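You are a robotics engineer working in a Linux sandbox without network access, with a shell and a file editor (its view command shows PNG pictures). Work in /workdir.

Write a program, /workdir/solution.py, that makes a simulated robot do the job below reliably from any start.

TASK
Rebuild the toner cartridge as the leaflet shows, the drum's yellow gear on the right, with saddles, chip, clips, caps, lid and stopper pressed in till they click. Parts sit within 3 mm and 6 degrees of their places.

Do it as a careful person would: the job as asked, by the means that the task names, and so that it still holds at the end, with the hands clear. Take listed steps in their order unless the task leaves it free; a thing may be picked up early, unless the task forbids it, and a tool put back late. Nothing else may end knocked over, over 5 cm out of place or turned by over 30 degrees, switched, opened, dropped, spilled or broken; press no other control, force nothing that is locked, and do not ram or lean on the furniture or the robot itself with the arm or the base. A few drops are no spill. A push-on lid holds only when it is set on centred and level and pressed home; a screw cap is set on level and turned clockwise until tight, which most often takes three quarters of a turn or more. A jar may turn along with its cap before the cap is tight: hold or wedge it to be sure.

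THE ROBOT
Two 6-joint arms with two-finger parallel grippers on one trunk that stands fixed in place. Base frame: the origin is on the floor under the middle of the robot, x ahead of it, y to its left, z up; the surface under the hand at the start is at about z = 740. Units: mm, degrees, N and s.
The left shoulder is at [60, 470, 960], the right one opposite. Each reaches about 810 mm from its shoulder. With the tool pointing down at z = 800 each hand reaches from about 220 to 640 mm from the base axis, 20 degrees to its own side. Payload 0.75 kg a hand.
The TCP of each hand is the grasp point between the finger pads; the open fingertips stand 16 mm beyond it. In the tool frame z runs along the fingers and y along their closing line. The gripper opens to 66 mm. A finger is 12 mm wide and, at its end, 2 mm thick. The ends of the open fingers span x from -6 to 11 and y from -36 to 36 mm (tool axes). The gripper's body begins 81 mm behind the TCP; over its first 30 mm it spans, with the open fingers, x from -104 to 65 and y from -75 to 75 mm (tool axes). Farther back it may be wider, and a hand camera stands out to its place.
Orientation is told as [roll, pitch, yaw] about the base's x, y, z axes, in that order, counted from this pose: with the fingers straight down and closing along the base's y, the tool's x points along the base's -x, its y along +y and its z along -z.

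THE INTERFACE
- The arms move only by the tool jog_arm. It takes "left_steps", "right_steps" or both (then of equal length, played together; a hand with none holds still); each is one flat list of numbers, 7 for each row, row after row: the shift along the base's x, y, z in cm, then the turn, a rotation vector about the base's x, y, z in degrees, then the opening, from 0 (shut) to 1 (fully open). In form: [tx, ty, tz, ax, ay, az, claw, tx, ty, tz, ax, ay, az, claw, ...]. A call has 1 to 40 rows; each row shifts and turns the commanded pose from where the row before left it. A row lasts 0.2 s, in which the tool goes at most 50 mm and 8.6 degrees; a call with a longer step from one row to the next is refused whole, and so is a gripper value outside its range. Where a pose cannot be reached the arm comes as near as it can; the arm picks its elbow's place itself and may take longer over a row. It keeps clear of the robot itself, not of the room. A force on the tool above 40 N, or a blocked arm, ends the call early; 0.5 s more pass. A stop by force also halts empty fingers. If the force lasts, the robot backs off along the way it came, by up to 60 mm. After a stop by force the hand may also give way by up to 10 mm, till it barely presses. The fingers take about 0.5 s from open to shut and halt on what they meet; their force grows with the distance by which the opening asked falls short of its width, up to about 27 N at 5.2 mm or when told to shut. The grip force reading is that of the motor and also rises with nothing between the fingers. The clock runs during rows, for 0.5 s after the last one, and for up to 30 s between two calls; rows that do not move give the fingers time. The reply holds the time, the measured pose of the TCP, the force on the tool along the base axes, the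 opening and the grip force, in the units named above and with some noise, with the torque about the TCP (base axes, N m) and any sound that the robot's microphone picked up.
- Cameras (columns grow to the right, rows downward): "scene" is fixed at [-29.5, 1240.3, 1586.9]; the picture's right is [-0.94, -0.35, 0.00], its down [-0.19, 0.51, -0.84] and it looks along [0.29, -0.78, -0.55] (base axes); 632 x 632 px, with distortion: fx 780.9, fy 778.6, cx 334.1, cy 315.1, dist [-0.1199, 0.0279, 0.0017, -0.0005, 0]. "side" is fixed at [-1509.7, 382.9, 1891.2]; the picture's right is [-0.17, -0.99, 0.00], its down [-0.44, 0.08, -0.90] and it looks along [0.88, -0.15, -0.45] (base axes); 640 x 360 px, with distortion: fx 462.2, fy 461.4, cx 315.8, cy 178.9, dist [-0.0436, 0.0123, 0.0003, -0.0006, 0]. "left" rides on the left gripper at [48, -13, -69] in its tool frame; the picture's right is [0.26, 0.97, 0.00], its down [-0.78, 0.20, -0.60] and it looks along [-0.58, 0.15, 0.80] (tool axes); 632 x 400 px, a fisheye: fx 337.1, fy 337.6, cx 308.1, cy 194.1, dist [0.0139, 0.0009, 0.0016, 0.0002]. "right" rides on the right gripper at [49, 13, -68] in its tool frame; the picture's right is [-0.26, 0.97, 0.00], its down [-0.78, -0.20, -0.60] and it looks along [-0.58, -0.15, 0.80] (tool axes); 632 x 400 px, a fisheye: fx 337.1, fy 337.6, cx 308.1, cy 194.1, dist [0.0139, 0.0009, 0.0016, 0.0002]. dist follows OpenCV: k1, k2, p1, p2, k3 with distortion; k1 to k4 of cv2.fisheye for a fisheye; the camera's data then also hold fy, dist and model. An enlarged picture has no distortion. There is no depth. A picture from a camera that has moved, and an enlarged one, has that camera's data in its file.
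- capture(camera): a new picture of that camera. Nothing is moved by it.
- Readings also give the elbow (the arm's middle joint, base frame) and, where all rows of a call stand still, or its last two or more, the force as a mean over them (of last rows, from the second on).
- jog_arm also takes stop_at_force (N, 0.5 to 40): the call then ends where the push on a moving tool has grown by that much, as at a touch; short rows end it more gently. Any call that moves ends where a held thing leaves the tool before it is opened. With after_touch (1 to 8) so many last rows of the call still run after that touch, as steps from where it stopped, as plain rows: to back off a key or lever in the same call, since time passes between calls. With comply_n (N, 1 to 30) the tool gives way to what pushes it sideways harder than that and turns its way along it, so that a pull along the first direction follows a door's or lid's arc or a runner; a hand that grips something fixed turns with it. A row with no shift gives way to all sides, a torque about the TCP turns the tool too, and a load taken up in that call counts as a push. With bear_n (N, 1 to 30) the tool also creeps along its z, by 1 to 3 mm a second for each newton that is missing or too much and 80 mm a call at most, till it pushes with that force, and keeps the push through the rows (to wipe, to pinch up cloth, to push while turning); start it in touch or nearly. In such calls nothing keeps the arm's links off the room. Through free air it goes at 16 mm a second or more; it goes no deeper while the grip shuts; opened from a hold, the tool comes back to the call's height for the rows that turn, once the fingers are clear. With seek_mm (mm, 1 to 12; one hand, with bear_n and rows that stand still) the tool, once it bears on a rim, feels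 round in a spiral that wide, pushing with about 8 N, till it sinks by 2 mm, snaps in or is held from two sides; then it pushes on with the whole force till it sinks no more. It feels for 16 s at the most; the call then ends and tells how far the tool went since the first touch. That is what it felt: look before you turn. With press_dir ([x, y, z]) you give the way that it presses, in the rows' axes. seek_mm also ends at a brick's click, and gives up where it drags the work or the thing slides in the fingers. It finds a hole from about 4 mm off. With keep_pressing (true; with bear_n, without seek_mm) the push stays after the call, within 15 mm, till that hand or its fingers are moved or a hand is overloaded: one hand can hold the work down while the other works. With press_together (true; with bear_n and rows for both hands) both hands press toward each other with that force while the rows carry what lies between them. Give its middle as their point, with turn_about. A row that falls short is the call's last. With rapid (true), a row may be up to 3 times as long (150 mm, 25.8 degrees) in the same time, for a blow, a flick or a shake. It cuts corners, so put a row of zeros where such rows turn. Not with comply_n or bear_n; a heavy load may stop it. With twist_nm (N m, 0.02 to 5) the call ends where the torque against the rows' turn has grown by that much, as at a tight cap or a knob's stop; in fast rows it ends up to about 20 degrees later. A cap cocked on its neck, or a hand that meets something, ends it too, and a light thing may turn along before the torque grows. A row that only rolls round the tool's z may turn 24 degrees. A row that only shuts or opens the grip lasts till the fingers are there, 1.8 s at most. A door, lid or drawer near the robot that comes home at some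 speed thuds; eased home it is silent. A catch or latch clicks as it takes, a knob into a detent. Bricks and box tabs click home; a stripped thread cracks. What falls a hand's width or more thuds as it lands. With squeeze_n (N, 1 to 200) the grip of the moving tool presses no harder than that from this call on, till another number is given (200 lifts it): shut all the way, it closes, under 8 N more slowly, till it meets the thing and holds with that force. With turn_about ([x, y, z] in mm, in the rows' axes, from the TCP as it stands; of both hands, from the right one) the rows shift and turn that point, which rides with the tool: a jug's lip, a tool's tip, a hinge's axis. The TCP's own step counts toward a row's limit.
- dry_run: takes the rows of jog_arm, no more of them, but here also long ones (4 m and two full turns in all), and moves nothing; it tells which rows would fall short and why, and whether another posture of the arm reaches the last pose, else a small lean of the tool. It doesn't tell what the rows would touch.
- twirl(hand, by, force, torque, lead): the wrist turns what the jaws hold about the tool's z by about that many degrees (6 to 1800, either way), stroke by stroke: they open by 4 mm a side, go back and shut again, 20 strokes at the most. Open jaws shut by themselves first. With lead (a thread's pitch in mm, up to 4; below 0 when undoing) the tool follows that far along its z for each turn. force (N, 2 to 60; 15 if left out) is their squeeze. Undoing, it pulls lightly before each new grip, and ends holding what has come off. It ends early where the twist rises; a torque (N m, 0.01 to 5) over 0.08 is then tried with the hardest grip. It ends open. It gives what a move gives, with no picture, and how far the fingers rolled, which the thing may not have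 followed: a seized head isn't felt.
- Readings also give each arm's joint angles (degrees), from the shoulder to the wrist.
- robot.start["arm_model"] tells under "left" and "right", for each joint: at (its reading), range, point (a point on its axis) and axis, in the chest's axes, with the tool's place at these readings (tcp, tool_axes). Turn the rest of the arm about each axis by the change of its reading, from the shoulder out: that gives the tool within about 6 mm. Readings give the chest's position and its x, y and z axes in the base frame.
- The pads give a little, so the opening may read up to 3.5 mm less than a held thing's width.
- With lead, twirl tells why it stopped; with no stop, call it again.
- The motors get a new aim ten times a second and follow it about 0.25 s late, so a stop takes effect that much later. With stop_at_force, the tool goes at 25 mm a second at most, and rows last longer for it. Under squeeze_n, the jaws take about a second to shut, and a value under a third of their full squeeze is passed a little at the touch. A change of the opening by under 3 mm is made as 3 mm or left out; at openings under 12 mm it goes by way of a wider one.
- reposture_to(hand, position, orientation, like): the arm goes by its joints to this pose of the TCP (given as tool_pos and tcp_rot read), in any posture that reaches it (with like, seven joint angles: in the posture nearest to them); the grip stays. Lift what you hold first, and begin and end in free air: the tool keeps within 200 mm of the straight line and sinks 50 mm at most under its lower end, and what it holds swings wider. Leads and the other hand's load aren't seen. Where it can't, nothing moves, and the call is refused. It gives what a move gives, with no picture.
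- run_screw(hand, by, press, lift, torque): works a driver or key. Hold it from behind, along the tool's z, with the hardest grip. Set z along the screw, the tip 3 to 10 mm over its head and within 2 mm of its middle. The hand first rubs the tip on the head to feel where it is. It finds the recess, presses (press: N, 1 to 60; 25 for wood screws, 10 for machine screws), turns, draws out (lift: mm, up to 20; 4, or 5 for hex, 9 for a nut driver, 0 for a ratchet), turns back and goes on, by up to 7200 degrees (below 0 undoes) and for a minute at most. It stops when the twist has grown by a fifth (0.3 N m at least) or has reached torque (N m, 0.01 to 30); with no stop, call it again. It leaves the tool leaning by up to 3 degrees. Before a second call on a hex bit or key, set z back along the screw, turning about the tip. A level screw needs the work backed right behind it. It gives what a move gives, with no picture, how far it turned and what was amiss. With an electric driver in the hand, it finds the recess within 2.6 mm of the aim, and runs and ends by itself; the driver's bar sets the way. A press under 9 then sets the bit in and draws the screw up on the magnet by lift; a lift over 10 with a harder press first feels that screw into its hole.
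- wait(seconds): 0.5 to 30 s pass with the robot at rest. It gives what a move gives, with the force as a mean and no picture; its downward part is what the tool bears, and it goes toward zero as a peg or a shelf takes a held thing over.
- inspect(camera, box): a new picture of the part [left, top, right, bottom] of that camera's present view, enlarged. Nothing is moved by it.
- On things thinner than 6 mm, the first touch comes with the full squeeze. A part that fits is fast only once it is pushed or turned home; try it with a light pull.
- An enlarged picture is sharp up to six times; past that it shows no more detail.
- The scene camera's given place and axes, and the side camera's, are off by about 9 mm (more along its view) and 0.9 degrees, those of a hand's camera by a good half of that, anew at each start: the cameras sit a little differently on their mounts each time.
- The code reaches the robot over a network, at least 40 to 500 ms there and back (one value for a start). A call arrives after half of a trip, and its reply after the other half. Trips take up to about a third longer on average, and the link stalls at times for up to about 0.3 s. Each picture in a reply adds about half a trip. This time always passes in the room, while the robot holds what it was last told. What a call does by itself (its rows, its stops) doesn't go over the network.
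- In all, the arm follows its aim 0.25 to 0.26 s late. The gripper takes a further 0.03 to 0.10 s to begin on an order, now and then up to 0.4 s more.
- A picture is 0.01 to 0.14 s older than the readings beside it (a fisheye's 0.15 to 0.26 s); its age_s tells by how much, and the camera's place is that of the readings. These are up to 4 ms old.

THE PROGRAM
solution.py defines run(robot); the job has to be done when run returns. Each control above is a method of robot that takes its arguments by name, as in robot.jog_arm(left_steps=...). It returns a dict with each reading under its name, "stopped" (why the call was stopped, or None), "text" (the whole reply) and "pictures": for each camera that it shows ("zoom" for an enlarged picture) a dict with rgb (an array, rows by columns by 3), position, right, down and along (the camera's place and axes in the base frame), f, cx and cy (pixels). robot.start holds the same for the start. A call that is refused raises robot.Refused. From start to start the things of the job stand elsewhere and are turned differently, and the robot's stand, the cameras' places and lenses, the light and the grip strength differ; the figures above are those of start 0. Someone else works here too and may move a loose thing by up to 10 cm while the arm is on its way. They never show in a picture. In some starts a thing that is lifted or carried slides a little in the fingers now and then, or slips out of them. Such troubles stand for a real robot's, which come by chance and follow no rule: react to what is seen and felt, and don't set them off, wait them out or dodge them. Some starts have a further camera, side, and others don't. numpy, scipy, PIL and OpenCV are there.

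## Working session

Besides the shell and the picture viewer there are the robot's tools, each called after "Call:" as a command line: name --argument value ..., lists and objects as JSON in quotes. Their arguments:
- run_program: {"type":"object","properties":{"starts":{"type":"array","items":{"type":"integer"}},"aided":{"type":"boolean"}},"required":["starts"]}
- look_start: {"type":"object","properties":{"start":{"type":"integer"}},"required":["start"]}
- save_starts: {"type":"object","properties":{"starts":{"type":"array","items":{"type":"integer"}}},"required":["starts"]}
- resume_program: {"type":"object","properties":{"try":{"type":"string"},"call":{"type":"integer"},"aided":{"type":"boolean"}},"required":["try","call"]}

Start 0 reads:
time_s: 0.0
left_tool_pos: [374.6, 184.1, 979.4]
left_tcp_rot: [0.9, 0.9, -0.1]
left_contact_force: [-1.0, 1.1, -0.5]
left_ft_torque: [0.04, 0.0, 0.01]
left_finger_gap: 65.9
left_grip_force: 0.1
left_joint angles: [42.3, 14.9, 0.0, 85.7, 0.0, 80.6, 42.1]
left_elbow: [159.9, 379.0, 1234.9]
right_tool_pos: [342.5, -81.9, 1006.0]
right_tcp_rot: [-1.0, 0.8, 0.4]
right_contact_force: [0.4, -0.7, 0.0]
right_ft_torque: [-0.02, 0.01, -0.01]
right_finger_gap: 65.9
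right_grip_force: 0.0
right_joint angles: [53.9, 25.9, 0.0, 63.8, 0.1, 91.7, 53.5]
right_elbow: [169.3, -321.0, 1204.0]
chest position: [-0.1, -0.1, 960.0]
chest axes: [[1.0, 0.0004, 0.0], [-0.0004, 1.0, 0.0], [0.0, 0.0, 1.0]]
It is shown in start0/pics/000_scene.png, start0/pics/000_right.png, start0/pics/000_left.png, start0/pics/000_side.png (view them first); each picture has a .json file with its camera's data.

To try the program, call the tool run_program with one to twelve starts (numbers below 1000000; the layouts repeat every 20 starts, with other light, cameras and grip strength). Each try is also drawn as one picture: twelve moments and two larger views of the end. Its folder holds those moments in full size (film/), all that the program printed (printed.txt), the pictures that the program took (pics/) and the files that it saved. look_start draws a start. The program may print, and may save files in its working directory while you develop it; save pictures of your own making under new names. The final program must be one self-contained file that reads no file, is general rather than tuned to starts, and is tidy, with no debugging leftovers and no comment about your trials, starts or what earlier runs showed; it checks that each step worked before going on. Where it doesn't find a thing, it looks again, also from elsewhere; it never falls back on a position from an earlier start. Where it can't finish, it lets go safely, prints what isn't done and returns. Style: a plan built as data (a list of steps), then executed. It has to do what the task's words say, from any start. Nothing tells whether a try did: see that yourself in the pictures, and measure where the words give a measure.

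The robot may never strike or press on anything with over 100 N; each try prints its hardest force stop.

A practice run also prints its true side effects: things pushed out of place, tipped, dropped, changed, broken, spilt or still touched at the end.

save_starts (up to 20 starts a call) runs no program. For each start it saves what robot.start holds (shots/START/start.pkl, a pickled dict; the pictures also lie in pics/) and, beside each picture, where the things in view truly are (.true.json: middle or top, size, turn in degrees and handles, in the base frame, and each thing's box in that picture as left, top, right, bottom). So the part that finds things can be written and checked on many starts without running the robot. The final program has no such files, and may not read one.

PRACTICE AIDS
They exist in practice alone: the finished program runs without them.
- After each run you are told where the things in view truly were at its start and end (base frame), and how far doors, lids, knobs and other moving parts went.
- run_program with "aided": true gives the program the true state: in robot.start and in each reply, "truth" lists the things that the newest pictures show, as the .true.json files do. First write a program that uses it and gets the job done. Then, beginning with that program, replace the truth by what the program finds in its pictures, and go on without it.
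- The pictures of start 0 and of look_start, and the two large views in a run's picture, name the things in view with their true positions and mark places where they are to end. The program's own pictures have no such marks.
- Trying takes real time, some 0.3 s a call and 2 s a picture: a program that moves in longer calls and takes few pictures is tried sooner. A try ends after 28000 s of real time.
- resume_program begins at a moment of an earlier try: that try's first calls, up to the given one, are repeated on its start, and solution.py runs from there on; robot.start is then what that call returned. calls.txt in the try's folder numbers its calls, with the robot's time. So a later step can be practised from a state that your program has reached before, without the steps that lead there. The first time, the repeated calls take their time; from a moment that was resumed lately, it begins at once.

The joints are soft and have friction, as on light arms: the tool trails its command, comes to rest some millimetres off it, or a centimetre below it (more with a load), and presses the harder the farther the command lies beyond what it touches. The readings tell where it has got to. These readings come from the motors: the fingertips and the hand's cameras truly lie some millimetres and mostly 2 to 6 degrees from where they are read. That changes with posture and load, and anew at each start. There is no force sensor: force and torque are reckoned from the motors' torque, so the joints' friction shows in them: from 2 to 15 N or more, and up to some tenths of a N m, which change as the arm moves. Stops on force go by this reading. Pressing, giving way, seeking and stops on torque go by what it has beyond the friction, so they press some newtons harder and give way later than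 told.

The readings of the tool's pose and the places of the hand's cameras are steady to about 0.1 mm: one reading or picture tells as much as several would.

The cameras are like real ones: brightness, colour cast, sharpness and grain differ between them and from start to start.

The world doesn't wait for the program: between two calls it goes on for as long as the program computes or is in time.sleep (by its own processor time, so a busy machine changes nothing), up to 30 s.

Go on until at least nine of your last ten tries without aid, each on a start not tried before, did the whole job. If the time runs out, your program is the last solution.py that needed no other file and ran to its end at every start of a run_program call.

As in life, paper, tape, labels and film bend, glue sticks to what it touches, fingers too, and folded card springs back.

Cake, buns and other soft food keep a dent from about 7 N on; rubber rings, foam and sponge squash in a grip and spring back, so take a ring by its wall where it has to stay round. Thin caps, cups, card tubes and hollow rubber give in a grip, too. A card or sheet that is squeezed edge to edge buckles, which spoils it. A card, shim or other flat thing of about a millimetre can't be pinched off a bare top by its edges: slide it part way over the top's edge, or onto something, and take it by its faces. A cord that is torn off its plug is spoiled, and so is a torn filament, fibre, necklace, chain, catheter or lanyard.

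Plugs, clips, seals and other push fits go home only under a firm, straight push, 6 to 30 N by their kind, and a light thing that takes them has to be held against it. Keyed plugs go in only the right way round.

```bash
cd /workdir; ls -laR . | head -60; nproc; free -g; python3 -c "import numpy, scipy, cv2, PIL; print(numpy.__version__, scipy.__version__, cv2.__version__, PIL.__version__)"
```

```text
.:
total 16
drwxr-xr-x  4 agent agent 4096 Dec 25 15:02 .
drwxr-xr-x 22 root  root  4096 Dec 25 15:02 ..
drwxr-xr-x  2 agent agent 4096 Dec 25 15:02 pics
drwxr-xr-x  3 agent agent 4096 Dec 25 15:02 start0

./pics:
total 8
drwxr-xr-x 2 agent agent 4096 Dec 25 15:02 .
drwxr-xr-x 4 agent agent 4096 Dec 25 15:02 ..

./start0:
total 12
drwxr-xr-x 3 agent agent 4096 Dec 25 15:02 .
drwxr-xr-x 4 agent agent 4096 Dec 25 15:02 ..
drwxr-xr-x 2 agent agent 4096 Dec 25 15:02 pics

./start0/pics:
total 1548
drwxr-xr-x 2 agent agent   4096 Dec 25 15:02 .
drwxr-xr-x 3 agent agent   4096 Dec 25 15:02 ..
-rw-r--r-- 1 agent agent    270 Jan  1  1970 000_left.json
-rw-r--r-- 1 agent agent 391742 Jan  1  1970 000_left.png
-rw-r--r-- 1 agent agent    272 Jan  1  1970 000_right.json
-rw-r--r-- 1 agent agent 319483 Jan  1  1970 000_right.png
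-rw-r--r-- 1 agent agent    277 Jan  1  1970 000_scene.json
-rw-r--r-- 1 agent agent 550350 Jan  1  1970 000_scene.png
-rw-r--r-- 1 agent agent    277 Jan  1  1970 000_side.json
-rw-r--r-- 1 agent agent 292646 Jan  1  1970 000_side.png
2
               total        used        free      shared  buff/cache   available
Mem:               3           0           3           0           0           3
Swap:              0           0           0
2.3.5 1.16.1 4.12.0 12.3.0
```

View /workdir/start0/pics/000_scene.png

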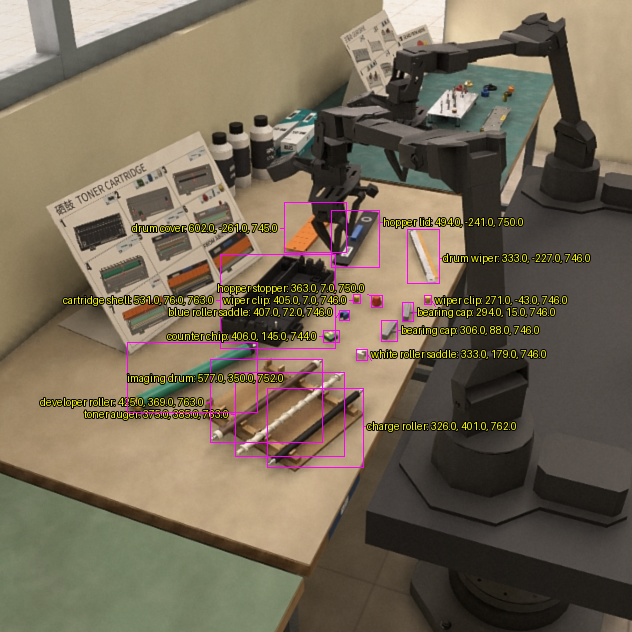

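View /workdir/start0/pics/000_right.png

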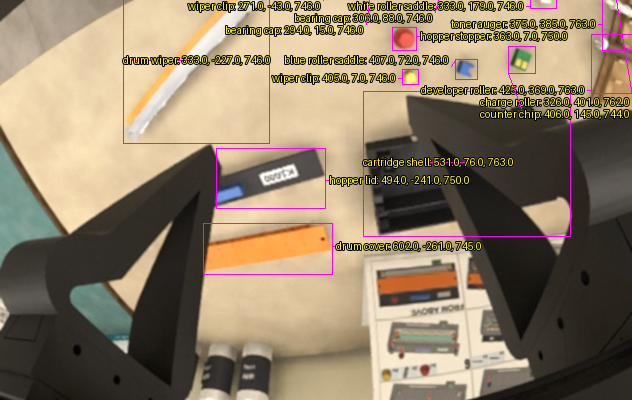

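View /workdir/start0/pics/000_left.png

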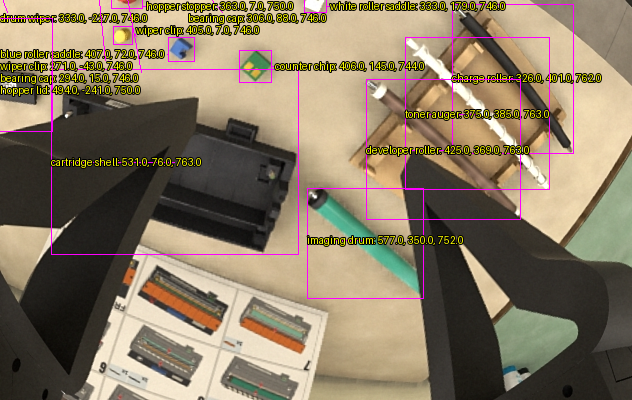

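View /workdir/start0/pics/000_side.png

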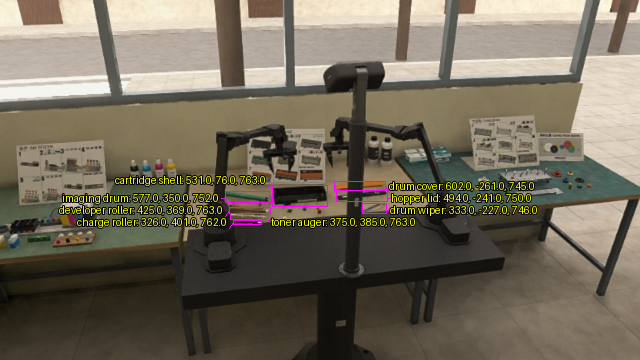

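```bash
cd /workdir; for f in start0/pics/*.json; do echo $f; cat $f; echo; done
```

```text
start0/pics/000_left.json
{"position": [327.3, 171.3, 1050.2], "right": [-0.2526, 0.9673, 0.0195], "down": [0.7855, 0.1933, 0.5879], "along": [0.565, 0.1638, -0.8086], "f": 337.1, "cx": 308.1, "cy": 194.1, "fy": 337.6, "dist": [0.0139, 0.0009, 0.0016, 0.0002], "model": "fisheye", "age_s": 0.193}
start0/pics/000_right.json
{"position": [294.5, -67.3, 1075.8], "right": [0.2493, 0.9682, -0.0202], "down": [0.7853, -0.1899, 0.5894], "along": [0.5668, -0.1628, -0.8076], "f": 337.1, "cx": 308.1, "cy": 194.1, "fy": 337.6, "dist": [0.0139, 0.0009, 0.0016, 0.0002], "model": "fisheye", "age_s": 0.18}
start0/pics/000_scene.json
{"position": [-29.5, 1240.3, 1586.9], "right": [-0.9366, -0.3505, 0.0], "down": [-0.1924, 0.5142, -0.8358], "along": [0.2929, -0.7828, -0.5491], "f": 780.9, "cx": 334.1, "cy": 315.1, "fy": 778.6, "dist": [-0.1199, 0.0279, 0.0017, -0.0005, 0], "model": "radial", "age_s": 0.028}
start0/pics/000_side.json
{"position": [-1509.7, 382.9, 1891.2], "right": [-0.1717, -0.9852, 0.0], "down": [-0.4384, 0.0764, -0.8955], "along": [0.8822, -0.1537, -0.445], "f": 462.2, "cx": 315.8, "cy": 178.9, "fy": 461.4, "dist": [-0.0436, 0.0123, 0.0003, -0.0006, 0], "model": "radial", "age_s": 0.042}
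```

Call:
save_starts --starts '[0,1,2,3,4,5,6,7,8,9,10,11,12,13,14,15,16,17,18,19]'

```text
shots/0: start.pkl, pics/000_scene.true.json, pics/000_right.true.json, pics/000_left.true.json, pics/000_side.true.json
shots/1: start.pkl, pics/000_scene.true.json, pics/000_right.true.json, pics/000_left.true.json, pics/000_side.true.json
shots/2: start.pkl, pics/000_scene.true.json, pics/000_right.true.json, pics/000_left.true.json, pics/000_side.true.json
shots/3: start.pkl, pics/000_scene.true.json, pics/000_right.true.json, pics/000_left.true.json
shots/4: start.pkl, pics/000_scene.true.json, pics/000_right.true.json, pics/000_left.true.json
shots/5: start.pkl, pics/000_scene.true.json, pics/000_right.true.json, pics/000_left.true.json, pics/000_side.true.json
shots/6: start.pkl, pics/000_scene.true.json, pics/000_right.true.json, pics/000_left.true.json, pics/000_side.true.json
shots/7: start.pkl, pics/000_scene.true.json, pics/000_right.true.json, pics/000_left.true.json, pics/000_side.true.json
shots/8: start.pkl, pics/000_scene.true.json, pics/000_right.true.json, pics/000_left.true.json
shots/9: start.pkl, pics/000_scene.true.json, pics/000_right.true.json, pics/000_left.true.json, pics/000_side.true.json
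shots/10: start.pkl, pics/000_scene.true.json, pics/000_right.true.json, pics/000_left.true.json, pics/000_side.true.json
shots/11: start.pkl, pics/000_scene.true.json, pics/000_right.true.json, pics/000_left.true.json
shots/12: start.pkl, pics/000_scene.true.json, pics/000_right.true.json, pics/000_left.true.json, pics/000_side.true.json
shots/13: start.pkl, pics/000_scene.true.json, pics/000_right.true.json, pics/000_left.true.json, pics/000_side.true.json
shots/14: start.pkl, pics/000_scene.true.json, pics/000_right.true.json, pics/000_left.true.json, pics/000_side.true.json
shots/15: start.pkl, pics/000_scene.true.json, pics/000_right.true.json, pics/000_left.true.json, pics/000_side.true.json
shots/16: start.pkl, pics/000_scene.true.json, pics/000_right.true.json, pics/000_left.true.json, pics/000_side.true.json
shots/17: start.pkl, pics/000_scene.true.json, pics/000_right.true.json, pics/000_left.true.json, pics/000_side.true.json
shots/18: start.pkl, pics/000_scene.true.json, pics/000_right.true.json, pics/000_left.true.json, pics/000_side.true.json
shots/19: start.pkl, pics/000_scene.true.json, pics/000_right.true.json, pics/000_left.true.json
```

```bash
cd /workdir; ls shots/0 shots/0/pics; cat shots/0/pics/000_scene.true.json; echo; python3 -c "
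import pickle
s=pickle.load(open('shots/0/start.pkl','rb'))
for k,v in s.items():
    if k=='pictures':
        for c,p in v.items(): print(c,{a:(b.shape if hasattr(b,'shape') and a=='rgb' else b) for a,b in p.items()})
    else: print(k,repr(v))
"
```

```text
shots/0:
pics
start.pkl

shots/0/pics:
000_left.json
000_left.png
000_left.true.json
000_right.json
000_right.png
000_right.true.json
000_scene.json
000_scene.png
000_scene.true.json
000_side.json
000_side.png
000_side.true.json
{"time_s": 0.0, "things": [{"name": "cartridge shell", "centre": [531.0, 76.0, 763.0], "size": [264.0, 135.0, 47.0], "yaw": -92.0, "tilt": 0, "foot_top_z": [740.0, 787.0], "box": [220, 254, 335, 348]}, {"name": "charge roller", "centre": [326.0, 401.0, 762.0], "size": [228.0, 12.0, 12.0], "yaw": -108.0, "tilt": 11, "foot_top_z": [755.0, 769.0], "box": [267, 388, 363, 467]}, {"name": "toner auger", "centre": [375.0, 385.0, 763.0], "size": [254.0, 14.0, 14.0], "yaw": -108.0, "tilt": 9, "foot_top_z": [755.0, 771.0], "box": [235, 372, 344, 456]}, {"name": "developer roller", "centre": [425.0, 369.0, 763.0], "size": [262.0, 14.0, 14.0], "yaw": -108.0, "tilt": 9, "foot_top_z": [755.0, 771.0], "box": [210, 359, 322, 442]}, {"name": "imaging drum", "centre": [577.0, 350.0, 752.0], "size": [262.0, 24.0, 24.0], "yaw": 63.0, "tilt": 179, "foot_top_z": [740.0, 764.0], "box": [127, 342, 257, 412]}, {"name": "drum wiper", "centre": [333.0, -227.0, 746.0], "size": [240.0, 27.0, 12.0], "yaw": 117.0, "tilt": 0, "foot_top_z": [740.0, 752.0], "box": [407, 229, 439, 283]}, {"name": "drum cover", "centre": [602.0, -261.0, 745.0], "size": [268.0, 48.0, 10.0], "yaw": 91.0, "tilt": 0, "foot_top_z": [740.0, 750.0], "box": [284, 202, 346, 252]}, {"name": "white roller saddle", "centre": [333.0, 179.0, 746.0], "size":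 [12.0, 14.0, 15.0], "yaw": -5.0, "tilt": 90, "foot_top_z": [740.0, 752.0], "box": [356, 349, 367, 360]}, {"name": "wiper clip", "centre": [405.0, 7.0, 746.0], "size": [13.0, 13.0, 13.0], "yaw": -111.0, "tilt": 0, "foot_top_z": [740.0, 753.0], "box": [353, 294, 360, 303]}, {"name": "bearing cap", "centre": [306.0, 88.0, 746.0], "size": [12.0, 52.0, 20.0], "yaw": 177.0, "tilt": 90, "foot_top_z": [740.0, 752.0], "box": [381, 320, 397, 341]}, {"name": "blue roller saddle", "centre": [407.0, 72.0, 746.0], "size": [12.0, 14.0, 15.0], "yaw": -114.0, "tilt": 90, "foot_top_z": [740.0, 752.0], "box": [339, 310, 349, 320]}, {"name": "wiper clip", "centre": [271.0, -43.0, 746.0], "size": [13.0, 13.0, 13.0], "yaw": -69.0, "tilt": 0, "foot_top_z": [740.0, 753.0], "box": [424, 295, 431, 304]}, {"name": "bearing cap", "centre": [294.0, 15.0, 746.0], "size": [12.0, 52.0, 20.0], "yaw": -168.0, "tilt": 90, "foot_top_z": [740.0, 752.0], "box": [402, 302, 413, 321]}, {"name": "counter chip", "centre": [406.0, 145.0, 744.0], "size": [20.0, 8.0, 22.0], "yaw": 63.0, "tilt": 90, "foot_top_z": [740.0, 748.0], "box": [323, 330, 339, 342]}, {"name": "hopper lid", "centre": [494.0, -241.0, 750.0], "size": [264.0, 38.0, 21.0], "yaw": -86.0, "tilt": 0, "foot_top_z": [740.0, 761.0], "box": [331, 210, 379, 267]}, {"name": "hopper stopper", "centre": [363.0, 7.0, 750.0], "size": [22.0, 22.0, 21.0], "yaw": 155.0, "tilt": 0, "foot_top_z": [740.0, 761.0], "box": [371, 295, 382, 307]}]}
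stopped None
text 'time_s: 0.0\nleft_tool_pos: [374.6, 184.1, 979.4]\nleft_tcp_rot: [0.9, 0.9, -0.1]\nleft_contact_force: [-1.0, 1.1, -0.5]\nleft_ft_torque: [0.04, 0.0, 0.01]\nleft_finger_gap: 65.9\nleft_grip_force: 0.1\nleft_joint angles: [42.3, 14.9, 0.0, 85.7, 0.0, 80.6, 42.1]\nleft_elbow: [159.9, 379.0, 1234.9]\nright_tool_pos: [342.5, -81.9, 1006.0]\nright_tcp_rot: [-1.0, 0.8, 0.4]\nright_contact_force: [0.4, -0.7, 0.0]\nright_ft_torque: [-0.02, 0.01, -0.01]\nright_finger_gap: 65.9\nright_grip_force: 0.0\nright_joint angles: [53.9, 25.9, 0.0, 63.8, 0.1, 91.7, 53.5]\nright_elbow: [169.3, -321.0, 1204.0]\nchest position: [-0.1, -0.1, 960.0]\nchest axes: [[1.0, 0.0004, 0.0], [-0.0004, 1.0, 0.0], [0.0, 0.0, 1.0]]'
time_s 0.0
left_tool_pos [374.6, 184.1, 979.4]
left_tcp_rot [0.9, 0.9, -0.1]
left_contact_force [-1.0, 1.1, -0.5]
left_ft_torque [0.04, 0.0, 0.01]
left_finger_gap 65.9
left_grip_force 0.1
left_joint angles [42.3, 14.9, 0.0, 85.7, 0.0, 80.6, 42.1]
left_elbow [159.9, 379.0, 1234.9]
right_tool_pos [342.5, -81.9, 1006.0]
right_tcp_rot [-1.0, 0.8, 0.4]
right_contact_force [0.4, -0.7, 0.0]
right_ft_torque [-0.02, 0.01, -0.01]
right_finger_gap 65.9
right_grip_force 0.0
right_joint angles [53.9, 25.9, 0.0, 63.8, 0.1, 91.7, 53.5]
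right_elbow [169.3, -321.0, 1204.0]
chest position [-0.1, -0.1, 960.0]
chest axes [[1.0, 0.0004, 0.0], [-0.0004, 1.0, 0.0], [0.0, 0.0, 1.0]]
scene {'position': array([ -29.5, 1240.3, 1586.9]), 'right': array([-0.9366, -0.3505,  0.    ]), 'down': array([-0.1924,  0.5142, -0.8358]), 'along': array([ 0.2929, -0.7828, -0.5491]), 'f': 780.9, 'cx': 334.1, 'cy': 315.1, 'fy': 778.6, 'dist': array([-0.1199,  0.0279,  0.0017, -0.0005,  0.    ]), 'model': 'radial', 'age_s': 0.028, 'rgb': (632, 632, 3)}
right {'position': array([ 294.5,  -67.3, 1075.8]), 'right': array([ 0.2493,  0.9682, -0.0202]), 'down': array([ 0.7853, -0.1899,  0.5894]), 'along': array([ 0.5668, -0.1628, -0.8076]), 'f': 337.1, 'cx': 308.1, 'cy': 194.1, 'fy': 337.6, 'dist': array([0.0139, 0.0009, 0.0016, 0.0002]), 'model': 'fisheye', 'age_s': 0.18, 'rgb': (400, 632, 3)}
left {'position': array([ 327.3,  171.3, 1050.2]), 'right': array([-0.2526,  0.9673,  0.0195]), 'down': array([0.7855, 0.1933, 0.5879]), 'along': array([ 0.565 ,  0.1638, -0.8086]), 'f': 337.1, 'cx': 308.1, 'cy': 194.1, 'fy': 337.6, 'dist': array([0.0139, 0.0009, 0.0016, 0.0002]), 'model': 'fisheye', 'age_s': 0.193, 'rgb': (400, 632, 3)}
side {'position': array([-1509.7,   382.9,  1891.2]), 'right': array([-0.1717, -0.9852,  0.    ]), 'down': array([-0.4384,  0.0764, -0.8955]), 'along': array([ 0.8822, -0.1537, -0.445 ]), 'f': 462.2, 'cx': 315.8, 'cy': 178.9, 'fy': 461.4, 'dist': array([-0.0436,  0.0123,  0.0003, -0.0006,  0.    ]), 'model': 'radial', 'age_s': 0.042, 'rgb': (360, 640, 3)}
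arm_model {'left': {'at': [42.27, 14.92, 0.0, 85.74, -0.02, 80.64, 42.05], 'range': [[-175.0, 175.0], [-104.0, 70.0], [0.0, 0.0], [2.0, 178.0], [-175.0, 175.0], [-105.0, 126.0], [-175.0, 175.0]], 'point': [[60.0, 470.0, -48.0], [60.0, 470.0, 0.0], [60.0, 470.0, 0.0], [159.7, 379.3, 274.5], [305.2, 247.1, 237.6], [377.9, 181.0, 219.1], [376.2, 182.6, 114.3]], 'axis': [[0.0, 0.0, -1.0], [0.6727, 0.7399, 0.0], [0.0, 0.0, 0.0], [0.6727, 0.7399, 0.0], [-0.7272, 0.6611, 0.185], [0.6727, 0.7399, 0.0003], [0.0166, -0.0154, 0.9997]], 'slides': [False, False, False, False, False, False, False], 'tcp': [374.7, 184.1, 19.4], 'tool_axes': [[-0.9999, 0.003, 0.0158], [0.0032, 0.9999, 0.0154], [-0.0158, 0.0154, -0.9998]]}, 'right': {'at': [53.91, 25.9, 0.0, 63.76, 0.08, 91.7, 53.47], 'range': [[-175.0, 175.0], [-104.0, 70.0], [0.0, 0.0], [2.0, 178.0], [-175.0, 175.0], [-105.0, 126.0], [-175.0, 175.0]], 'point': [[60.0, -470.0, -48.1], [60.0, -470.0, 0.0], [60.0, -470.0, 0.0], [168.7, -320.8, 243.9], [286.5, -159.2, 245.1], [345.5, -78.4, 245.7], [343.9, -80.3, 141.0]], 'axis': [[0.0, 0.0, 1.0], [-0.8081, 0.5891, 0.0], [0.0, 0.0, 0.0], [-0.8081, 0.5891, 0.0], [0.589, 0.8081, 0.006], [-0.8081, 0.589, 0.0014], [-0.0151, -0.0183, -0.9997]], 'slides': [False, False, False, False, False, False, False], 'tcp': [342.5, -82.1, 46.0], 'tool_axes': [[-0.9999, -0.0067, 0.0144], [-0.007, 0.9998, -0.0182], [-0.0143, -0.0183, -0.9997]]}}
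```

Call:
look_start --start 1

```text
time_s: 0.0
left_tool_pos: [279.5, 75.9, 1046.3]
left_tcp_rot: [1.1, 0.6, -0.1]
left_contact_force: [-0.5, 0.0, -0.2]
left_ft_torque: [-0.04, -0.02, 0.01]
left_finger_gap: 66.0
left_grip_force: 0.1
left_joint angles: [60.9, 19.5, 0.0, 66.0, 0.1, 95.7, 60.7]
left_elbow: [136.1, 333.0, 1222.9]
right_tool_pos: [348.0, -231.3, 1002.9]
right_tcp_rot: [-0.7, 0.9, 0.2]
right_contact_force: [-0.1, -0.5, -0.8]
right_ft_torque: [0.01, -0.07, 0.0]
right_finger_gap: 66.0
right_grip_force: 0.0
right_joint angles: [39.6, 4.4, 0.0, 95.6, 0.1, 81.2, 39.4]
right_elbow: [124.1, -416.7, 1254.9]
chest position: [-0.0, -0.2, 960.0]
chest axes: [[1.0, 0.0004, 0.0], [-0.0004, 1.0, 0.0], [0.0, 0.0, 1.0]]
head pan, tilt: [-3.4, 51.4]
pictures: runs/002_start1/pics/000_scene.png, runs/002_start1/pics/000_right.png, runs/002_start1/pics/000_left.png, runs/002_start1/pics/000_side.png
```

```bash
cd /workdir; mkdir -p dev; cat > dev/mont.py <<'E'
import sys
from PIL import Image
def mont(files,out,cols,scale=1.0):
    ims=[Image.open(f).convert('RGB') for f in files]
    ims=[i.resize((int(i.width*scale),int(i.height*scale)),Image.LANCZOS) for i in ims]
    w=max(i.width for i in ims);h=max(i.height for i in ims)
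    rows=(len(ims)+cols-1)//cols
    M=Image.new('RGB',(w*cols,h*rows))
    for k,i in enumerate(ims): M.paste(i,((k%cols)*w,(k//cols)*h))
    M.save(out)
if __name__=='__main__':
    mont(sys.argv[4:],sys.argv[1],int(sys.argv[2]),float(sys.argv[3]))
E
python3 dev/mont.py dev/m.png 3 0.9 shots/{1,2,3,4,5,6}/pics/000_scene.png
python3 - <<'E'
import json,pickle
for s in range(20):
    t=json.load(open(f'/workdir/shots/{s}/pics/000_scene.true.json'))['things']
    st=pickle.load(open(f'/workdir/shots/{s}/start.pkl','rb'))
    print(s,'scene',st['scene']['position'], 'chest',st['chest position'])
    print('   ','; '.join(f"{x['name'].split()[0][:4]}{x['name'].split()[-1][:4]} {x['centre'][0]:.0f},{x['centre'][1]:.0f},{x['centre'][2]:.0f} {x['yaw']:.0f}/{x['tilt']}" for x in t))
E
```

```text
Traceback (most recent call last):
  File "<stdin>", line 5, in <module>
KeyError: 'scene'
```

View /workdir/dev/m.png

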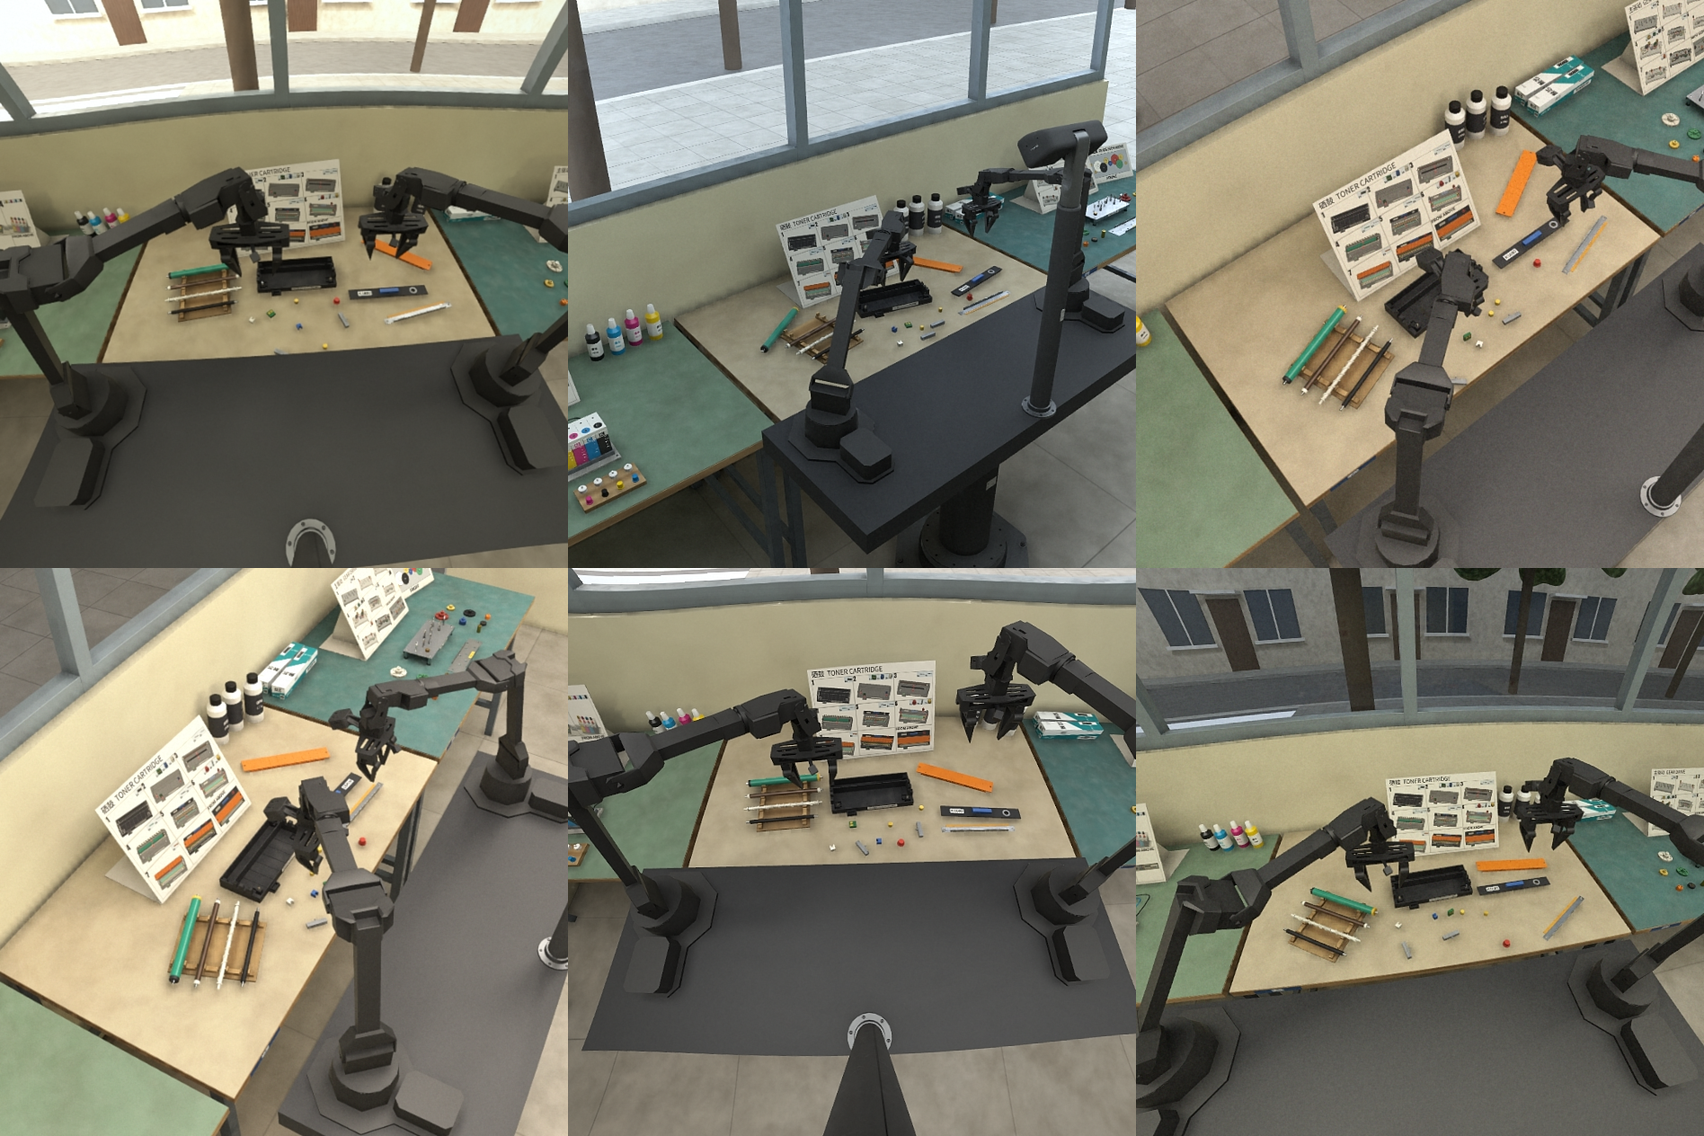

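```bash
cd /workdir; python3 - <<'E'
import json,pickle,glob
for s in range(20):
    th={}
    for f in glob.glob(f'/workdir/shots/{s}/pics/*.true.json'):
        for x in json.load(open(f))['things']:
            th[(x['name'],tuple(x['centre']))]=x
    t=[th[k] for k in sorted(th)]
    st=pickle.load(open(f'/workdir/shots/{s}/start.pkl','rb'))
    p=st['pictures']['scene']
    print(s,'scene',p['position'],p['model'],p['f'],p['rgb'].shape, st['pictures']['left']['f'],st['pictures']['left']['rgb'].shape,st['pictures']['left']['model'], st['chest position'], len(t))
    print('   ','; '.join(f"{x['name'].split()[0][:3]}{x['name'].split()[-1][:3]} {x['centre'][0]:.0f},{x['centre'][1]:.0f},{x['centre'][2]:.0f} {x['yaw']:.0f}/{x['tilt']}" for x in t))
E
cat > solution.py <<'E'
import numpy as np
def run(robot):
    r = robot.inspect(camera="scene", box=[240,160,370,290])
    r = robot.inspect(camera="scene", box=[262,175,312,225])
    r = robot.inspect(camera="scene", box=[310,175,360,225])
    r = robot.inspect(camera="scene", box=[255,210,345,280])
    print(r['text'])
    print({k:(v if k!='rgb' else v.shape) for k,v in r['pictures']['zoom'].items()})
E
```

```text
0 scene [ -29.5 1240.3 1586.9] radial 780.9 (632, 632, 3) 337.1 (400, 632, 3) fisheye [-0.1, -0.1, 960.0] 16
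    beacap 294,15,746 -168/90; beacap 306,88,746 177/90; blusad 407,72,746 -114/90; carshe 531,76,763 -92/0; charol 326,401,762 -108/11; couchi 406,145,744 63/90; devrol 425,369,763 -108/9; drucov 602,-261,745 91/0; druwip 333,-227,746 117/0; hoplid 494,-241,750 -86/0; hopsto 363,7,750 155/0; imadru 577,350,752 63/179; tonaug 375,385,763 -108/9; whisad 333,179,746 -5/90; wipcli 271,-43,746 -69/0; wipcli 405,7,746 -111/0
1 scene [-123.5   -4.9 1490.2] radial 312.7 (632, 632, 3) 337.1 (400, 632, 3) fisheye [-0.0, -0.2, 960.0] 16
    beacap 215,45,746 151/90; beacap 319,-149,746 -71/90; blusad 305,-8,746 21/90; carshe 498,-10,763 -89/0; charol 386,292,762 -82/11; couchi 359,77,744 129/90; devrol 490,306,763 -82/9; drucov 593,-388,745 -127/0; druwip 330,-389,746 -79/0; hoplid 410,-310,750 -90/0; hopsto 387,-133,750 106/0; imadru 541,313,768 -82/4; tonaug 438,299,763 -82/9; whisad 337,136,746 143/90; wipcli 233,-78,746 23/0; wipcli 398,-5,746 -85/0
2 scene [-1023.1  1218.   2046.2] radial 780.9 (632, 632, 3) 337.1 (400, 632, 3) fisheye [-0.0, 0.1, 960.1] 16
    beacap 311,-93,746 -7/90; beacap 340,-163,746 -7/90; blusad 401,-32,747 -80/0; carshe 539,-137,763 -107/0; charol 437,168,762 -83/11; couchi 395,-87,744 68/90; devrol 540,180,763 -83/9; drucov 659,-421,745 28/0; druwip 327,-387,746 87/0; hoplid 446,-470,750 -83/0; hopsto 379,-360,750 -96/0; imadru 635,256,752 -58/0; tonaug 489,174,763 -83/9; whisad 331,6,746 166/90; wipcli 352,-107,746 167/0; wipcli 392,-230,746 140/0
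3 scene [-250.1  627.8 2313.6] radial 780.9 (632, 632, 3) 337.1 (400, 632, 3) fisheye [-0.1, 0.1, 960.0] 16
    beacap 314,129,746 -42/90; beacap 363,-97,746 -8/90; blusad 428,136,747 -103/0; carshe 531,5,763 -87/0; charol 461,291,762 -70/11; couchi 389,31,751 -97/0; devrol 559,327,763 -70/9; drucov 693,-427,745 119/0; druwip 404,-422,746 106/0; hoplid 510,-310,750 -90/0; hopsto 442,-266,750 72/0; imadru 608,344,768 -70/4; tonaug 510,309,763 -70/9; whisad 353,20,746 -63/90; wipcli 403,-63,746 -89/0; wipcli 419,-99,746 -146/0
4 scene [-101.7 1034.2 2133.9] radial 780.9 (632, 632, 3) 337.1 (400, 632, 3) fisheye [-0.2, -0.1, 960.0] 16
    beacap 344,110,746 -43/90; beacap 394,-104,746 -85/90; blusad 388,33,746 -7/90; carshe 548,-11,763 -90/0; charol 445,256,762 -69/11; couchi 372,-11,744 -129/90; devrol 543,292,763 -69/9; drucov 704,-394,745 -138/0; druwip 421,-317,746 -96/0; hoplid 497,-297,750 84/0; hopsto 354,-185,750 -89/0; imadru 591,311,768 -69/4; tonaug 494,274,763 -69/9; whisad 430,85,746 -15/90; wipcli 425,-26,746 -22/0; wipcli 445,-107,746 63/0
5 scene [-136.7   -1.8 1476. ] radial 313.8 (632, 632, 3) 337.1 (400, 632, 3) fisheye [0.0, 0.1, 960.0] 16
    beacap 271,5,746 -54/90; beacap 329,-166,746 94/90; blusad 291,-42,746 -87/90; carshe 464,-24,763 -84/0; charol 371,257,762 -86/11; couchi 355,37,744 -174/90; devrol 475,264,763 -86/9; drucov 542,-319,745 -111/0; druwip 334,-360,746 -90/0; hoplid 390,-378,750 -93/0; hopsto 282,-107,750 -51/0; imadru 527,267,768 -86/4; tonaug 423,261,763 -86/9; whisad 271,96,746 -162/90; wipcli 349,-80,746 -97/0; wipcli 411,-185,746 174/0
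6 scene [-115.4  -15.3 1504.5] radial 315.8 (632, 632, 3) 337.1 (400, 632, 3) fisheye [-0.0, 0.2, 960.0] 16
    beacap 304,-5,746 -75/90; beacap 328,-138,746 -164/90; blusad 405,-100,747 -66/0; carshe 520,-105,763 -86/0; charol 358,265,762 -119/11; couchi 410,-151,751 -65/0; devrol 448,214,763 -119/9; drucov 589,-422,745 85/0; druwip 340,-514,746 -58/0; hoplid 487,-394,750 -89/0; hopsto 274,-291,750 113/0; imadru 494,189,768 -119/4; tonaug 403,240,763 -119/9; whisad 389,16,746 137/90; wipcli 391,-263,746 98/0; wipcli 408,-189,746 62/0
7 scene [-1133.5   644.7  1661.9] radial 780.9 (632, 632, 3) 337.1 (400, 632, 3) fisheye [0.1, -0.1, 960.1] 16
    beacap 317,53,746 54/90; beacap 382,-77,746 106/90; blusad 338,144,746 51/90; carshe 494,40,763 -90/0; charol 378,335,762 -76/11; couchi 386,140,744 94/90; devrol 479,360,763 -76/9; drucov 513,-287,745 -95/0; druwip 629,-275,746 -101/0; hoplid 417,-246,750 83/0; hopsto 331,-164,750 -88/0; imadru 646,413,752 -76/44; tonaug 429,348,763 -76/9; whisad 268,106,746 26/90; wipcli 329,-34,746 -36/0; wipcli 383,-22,746 160/0
8 scene [-449.4  592.6 2115.9] radial 780.9 (632, 632, 3) 337.1 (400, 632, 3) fisheye [0.2, 0.1, 960.0] 16
    beacap 299,-99,746 -126/90; beacap 303,10,746 -44/90; blusad 401,-18,746 24/90; carshe 553,-36,763 -101/0; charol 444,242,762 -76/11; couchi 381,-86,744 132/90; devrol 545,268,763 -76/9; drucov 650,-392,745 -32/0; druwip 357,-391,746 -116/0; hoplid 460,-360,750 -90/0; hopsto 320,-160,750 107/0; imadru 595,281,768 -76/4; tonaug 494,255,763 -76/9; whisad 302,160,746 89/90; wipcli 337,-228,746 104/0; wipcli 423,-83,746 166/0
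9 scene [-130.6  -13.9 1483.2] radial 304.4 (632, 632, 3) 337.1 (400, 632, 3) fisheye [-0.1, 0.2, 960.0] 16
    beacap 285,-134,746 -41/90; beacap 390,-4,746 175/90; blusad 431,65,746 22/90; carshe 554,-23,763 -85/0; charol 423,253,762 -80/11; couchi 373,-73,744 175/90; devrol 526,272,763 -80/9; drucov 563,-356,745 -74/0; druwip 363,-390,746 101/0; hoplid 450,-309,750 -90/0; hopsto 295,-326,750 -164/0; imadru 577,281,768 -80/4; tonaug 474,262,763 -80/9; whisad 304,-51,746 -94/90; wipcli 344,-186,746 -178/0; wipcli 351,-126,746 172/0
10 scene [-125.7    7.7 1487.7] radial 362.4 (632, 632, 3) 337.1 (400, 632, 3) fisheye [0.0, -0.1, 959.9] 16
    beacap 325,97,750 -3/0; beacap 335,-88,750 5/0; blusad 497,223,747 -61/0; carshe 511,46,763 73/0; charol 441,409,762 -109/11; couchi 367,26,744 -135/90; devrol 539,375,763 -109/9; drucov 663,-308,745 167/0; druwip 272,136,746 -88/0; hoplid 465,-265,750 -91/0; hopsto 389,-138,750 -108/0; imadru 589,359,768 -109/4; tonaug 490,392,763 -109/9; whisad 462,222,746 -90/90; wipcli 299,-115,746 170/0; wipcli 361,-17,746 92/0
11 scene [-664.3  665.1 2184.8] radial 780.9 (632, 632, 3) 337.1 (400, 632, 3) fisheye [0.1, 0.0, 960.0] 16
    beacap 320,-50,746 -171/90; beacap 328,32,746 86/90; blusad 398,103,747 -93/0; carshe 543,38,763 -91/0; charol 338,354,762 -80/11; couchi 435,40,744 110/90; devrol 440,373,763 -80/9; drucov 612,-276,745 -70/0; druwip 310,-354,746 84/0; hoplid 486,-262,750 -88/0; hopsto 286,-144,750 2/0; imadru 608,417,752 -71/23; tonaug 389,363,763 -80/9; whisad 372,165,746 89/90; wipcli 388,-19,746 -44/0; wipcli 441,-30,746 52/0
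12 scene [-1325.3   739.6  2034.3] radial 780.9 (632, 632, 3) 337.1 (400, 632, 3) fisheye [0.0, -0.1, 960.2] 16
    beacap 330,36,746 -71/90; beacap 403,-54,746 -175/90; blusad 431,97,746 -98/90; carshe 520,-69,763 -80/0; charol 329,313,762 -109/11; couchi 313,-93,744 137/90; devrol 427,279,763 -109/9; drucov 581,-451,745 -116/0; druwip 380,-413,746 -79/0; hoplid 458,-372,750 -90/0; hopsto 310,-223,750 -88/0; imadru 547,282,752 -99/0; tonaug 378,296,763 -109/9; whisad 390,126,746 118/90; wipcli 343,-17,746 -164/0; wipcli 392,-169,746 -92/0
13 scene [-1434.1   228.   2219.2] radial 780.9 (632, 632, 3) 337.1 (400, 632, 3) fisheye [0.0, 0.1, 960.1] 16
    beacap 306,-41,746 -128/90; beacap 323,128,746 93/90; blusad 427,135,746 -101/90; carshe 501,-24,763 -91/0; charol 453,276,762 -85/11; couchi 393,33,744 166/90; devrol 557,285,763 -85/9; drucov 618,-240,745 -88/0; druwip 380,-372,746 78/0; hoplid 463,-343,750 -90/0; hopsto 353,-195,750 95/0; imadru 609,290,768 -85/4; tonaug 505,281,763 -85/9; whisad 283,87,746 4/90; wipcli 382,-100,746 -101/0; wipcli 390,-196,746 -16/0
14 scene [-609.7  684.1 1940.9] radial 780.9 (632, 632, 3) 337.1 (400, 632, 3) fisheye [-0.2, 0.1, 960.0] 16
    beacap 333,-159,746 111/90; beacap 345,23,746 125/90; blusad 390,105,746 -43/90; carshe 559,19,763 -70/0; charol 493,311,762 -74/11; couchi 402,-25,751 -77/0; devrol 593,339,763 -74/9; drucov 629,-349,745 -97/0; druwip 425,-326,746 -88/0; hoplid 508,-358,750 76/0; hopsto 357,-290,750 24/0; imadru 643,353,768 -74/4; tonaug 543,325,763 -74/9; whisad 421,148,747 -99/0; wipcli 400,-145,746 7/0; wipcli 409,19,746 -57/0
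15 scene [ 255.4  885.7 1513. ] radial 750.4 (632, 632, 3) 337.1 (400, 632, 3) fisheye [-0.0, -0.0, 960.2] 16
    beacap 321,40,746 -20/90; beacap 329,123,746 24/90; blusad 395,102,747 -71/0; carshe 532,32,763 -78/0; charol 398,347,762 -88/11; couchi 393,34,744 -5/90; devrol 502,350,763 -88/9; drucov 614,-369,745 91/0; druwip 401,-197,746 88/0; hoplid 460,-260,750 -90/0; hopsto 289,-103,750 -9/0; imadru 554,351,768 -88/4; tonaug 450,348,763 -88/9; whisad 382,150,746 -145/90; wipcli 312,-38,746 -30/0; wipcli 358,-211,746 -165/0
16 scene [-1.2820e+02  1.0000e-01  1.4845e+03] radial 324.2 (632, 632, 3) 337.1 (400, 632, 3) fisheye [0.0, -0.0, 960.0] 16
    beacap 258,-93,750 -28/0; beacap 318,-42,746 168/90; blusad 332,46,746 -117/90; carshe 452,20,763 -91/0; charol 311,276,762 -71/11; couchi 262,-16,744 178/90; devrol 409,309,763 -71/9; drucov 503,-320,745 -90/0; druwip 341,-397,746 29/0; hoplid 574,-284,750 87/0; hopsto 335,-242,750 -112/0; imadru 459,326,768 -71/4; tonaug 360,292,763 -71/9; whisad 307,114,746 85/90; wipcli 345,-162,746 109/0; wipcli 423,-208,746 97/0
17 scene [-125.4    8.4 1488.3] radial 363.3 (632, 632, 3) 337.1 (400, 632, 3) fisheye [0.0, -0.1, 960.0] 16
    beacap 280,11,746 151/90; beacap 295,93,746 -167/90; blusad 360,77,746 -126/90; carshe 498,72,763 -90/0; charol 426,400,762 -97/11; couchi 398,73,751 -82/0; devrol 529,388,763 -97/9; drucov 636,-259,745 -98/0; druwip 371,-252,746 -91/0; hoplid 454,-240,750 79/0; hopsto 323,-79,750 -31/0; imadru 581,382,768 -97/4; tonaug 477,394,763 -97/9; whisad 318,171,746 168/90; wipcli 404,18,746 -93/0; wipcli 407,-47,746 -172/0
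18 scene [-113.8    4.3 1505.2] radial 311.4 (632, 632, 3) 337.1 (400, 632, 3) fisheye [0.1, 0.1, 960.1] 16
    beacap 357,75,746 171/90; beacap 384,3,746 -75/90; blusad 469,127,746 -118/90; carshe 578,-10,763 97/0; charol 413,284,762 -69/11; couchi 443,-80,744 52/90; devrol 510,321,763 -69/9; drucov 626,-325,745 -97/0; druwip 421,-351,746 -106/0; hoplid 505,-317,750 -89/0; hopsto 324,-189,750 -30/0; imadru 585,409,756 92/10; tonaug 461,303,763 -69/9; whisad 330,134,746 129/90; wipcli 333,-100,746 -159/0; wipcli 431,-134,746 37/0
19 scene [-450.8  772.6 2010.1] radial 780.9 (632, 632, 3) 337.1 (400, 632, 3) fisheye [-0.0, -0.0, 960.1] 16
    beacap 289,7,750 28/0; beacap 397,186,746 90/90; blusad 431,222,746 -97/90; carshe 530,81,763 -89/0; charol 375,441,762 -111/11; couchi 335,74,744 -18/90; devrol 472,404,763 -111/9; drucov 601,-204,745 -96/0; druwip 362,-248,746 -66/0; hoplid 477,-247,750 84/0; hopsto 351,-23,750 -8/0; imadru 521,386,768 -111/4; tonaug 423,423,763 -111/9; whisad 305,141,746 -94/90; wipcli 345,-67,746 76/0; wipcli 436,85,746 160/0
```

```bash
cd /workdir; cat > solution.py <<'E'
import numpy as np
def run(robot):
    r = robot.inspect(camera="scene", box=[40,125,270,355])
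    print(r['text'])
    print({k:(v if k!='rgb' else v.shape) for k,v in r['pictures']['zoom'].items()})
    r = robot.jog_arm(left_steps=[0,-1.2,1,0,-5,0,1]*8, right_steps=[0,-2,0,0,0,0,1]*8)
    print(r['text'])
    print(r.keys(), r['pictures'].keys())
    r = robot.capture(camera="left")
    print(r['text'])
    for box in ([150,50,470,370],[180,80,320,220],[300,80,440,220],[180,200,320,340],[300,200,440,340]):
        r = robot.inspect(camera="left", box=box)
        print({k:(v if k!='rgb' else v.shape) for k,v in r['pictures']['zoom'].items()})
E
```

```text
(no output)
```

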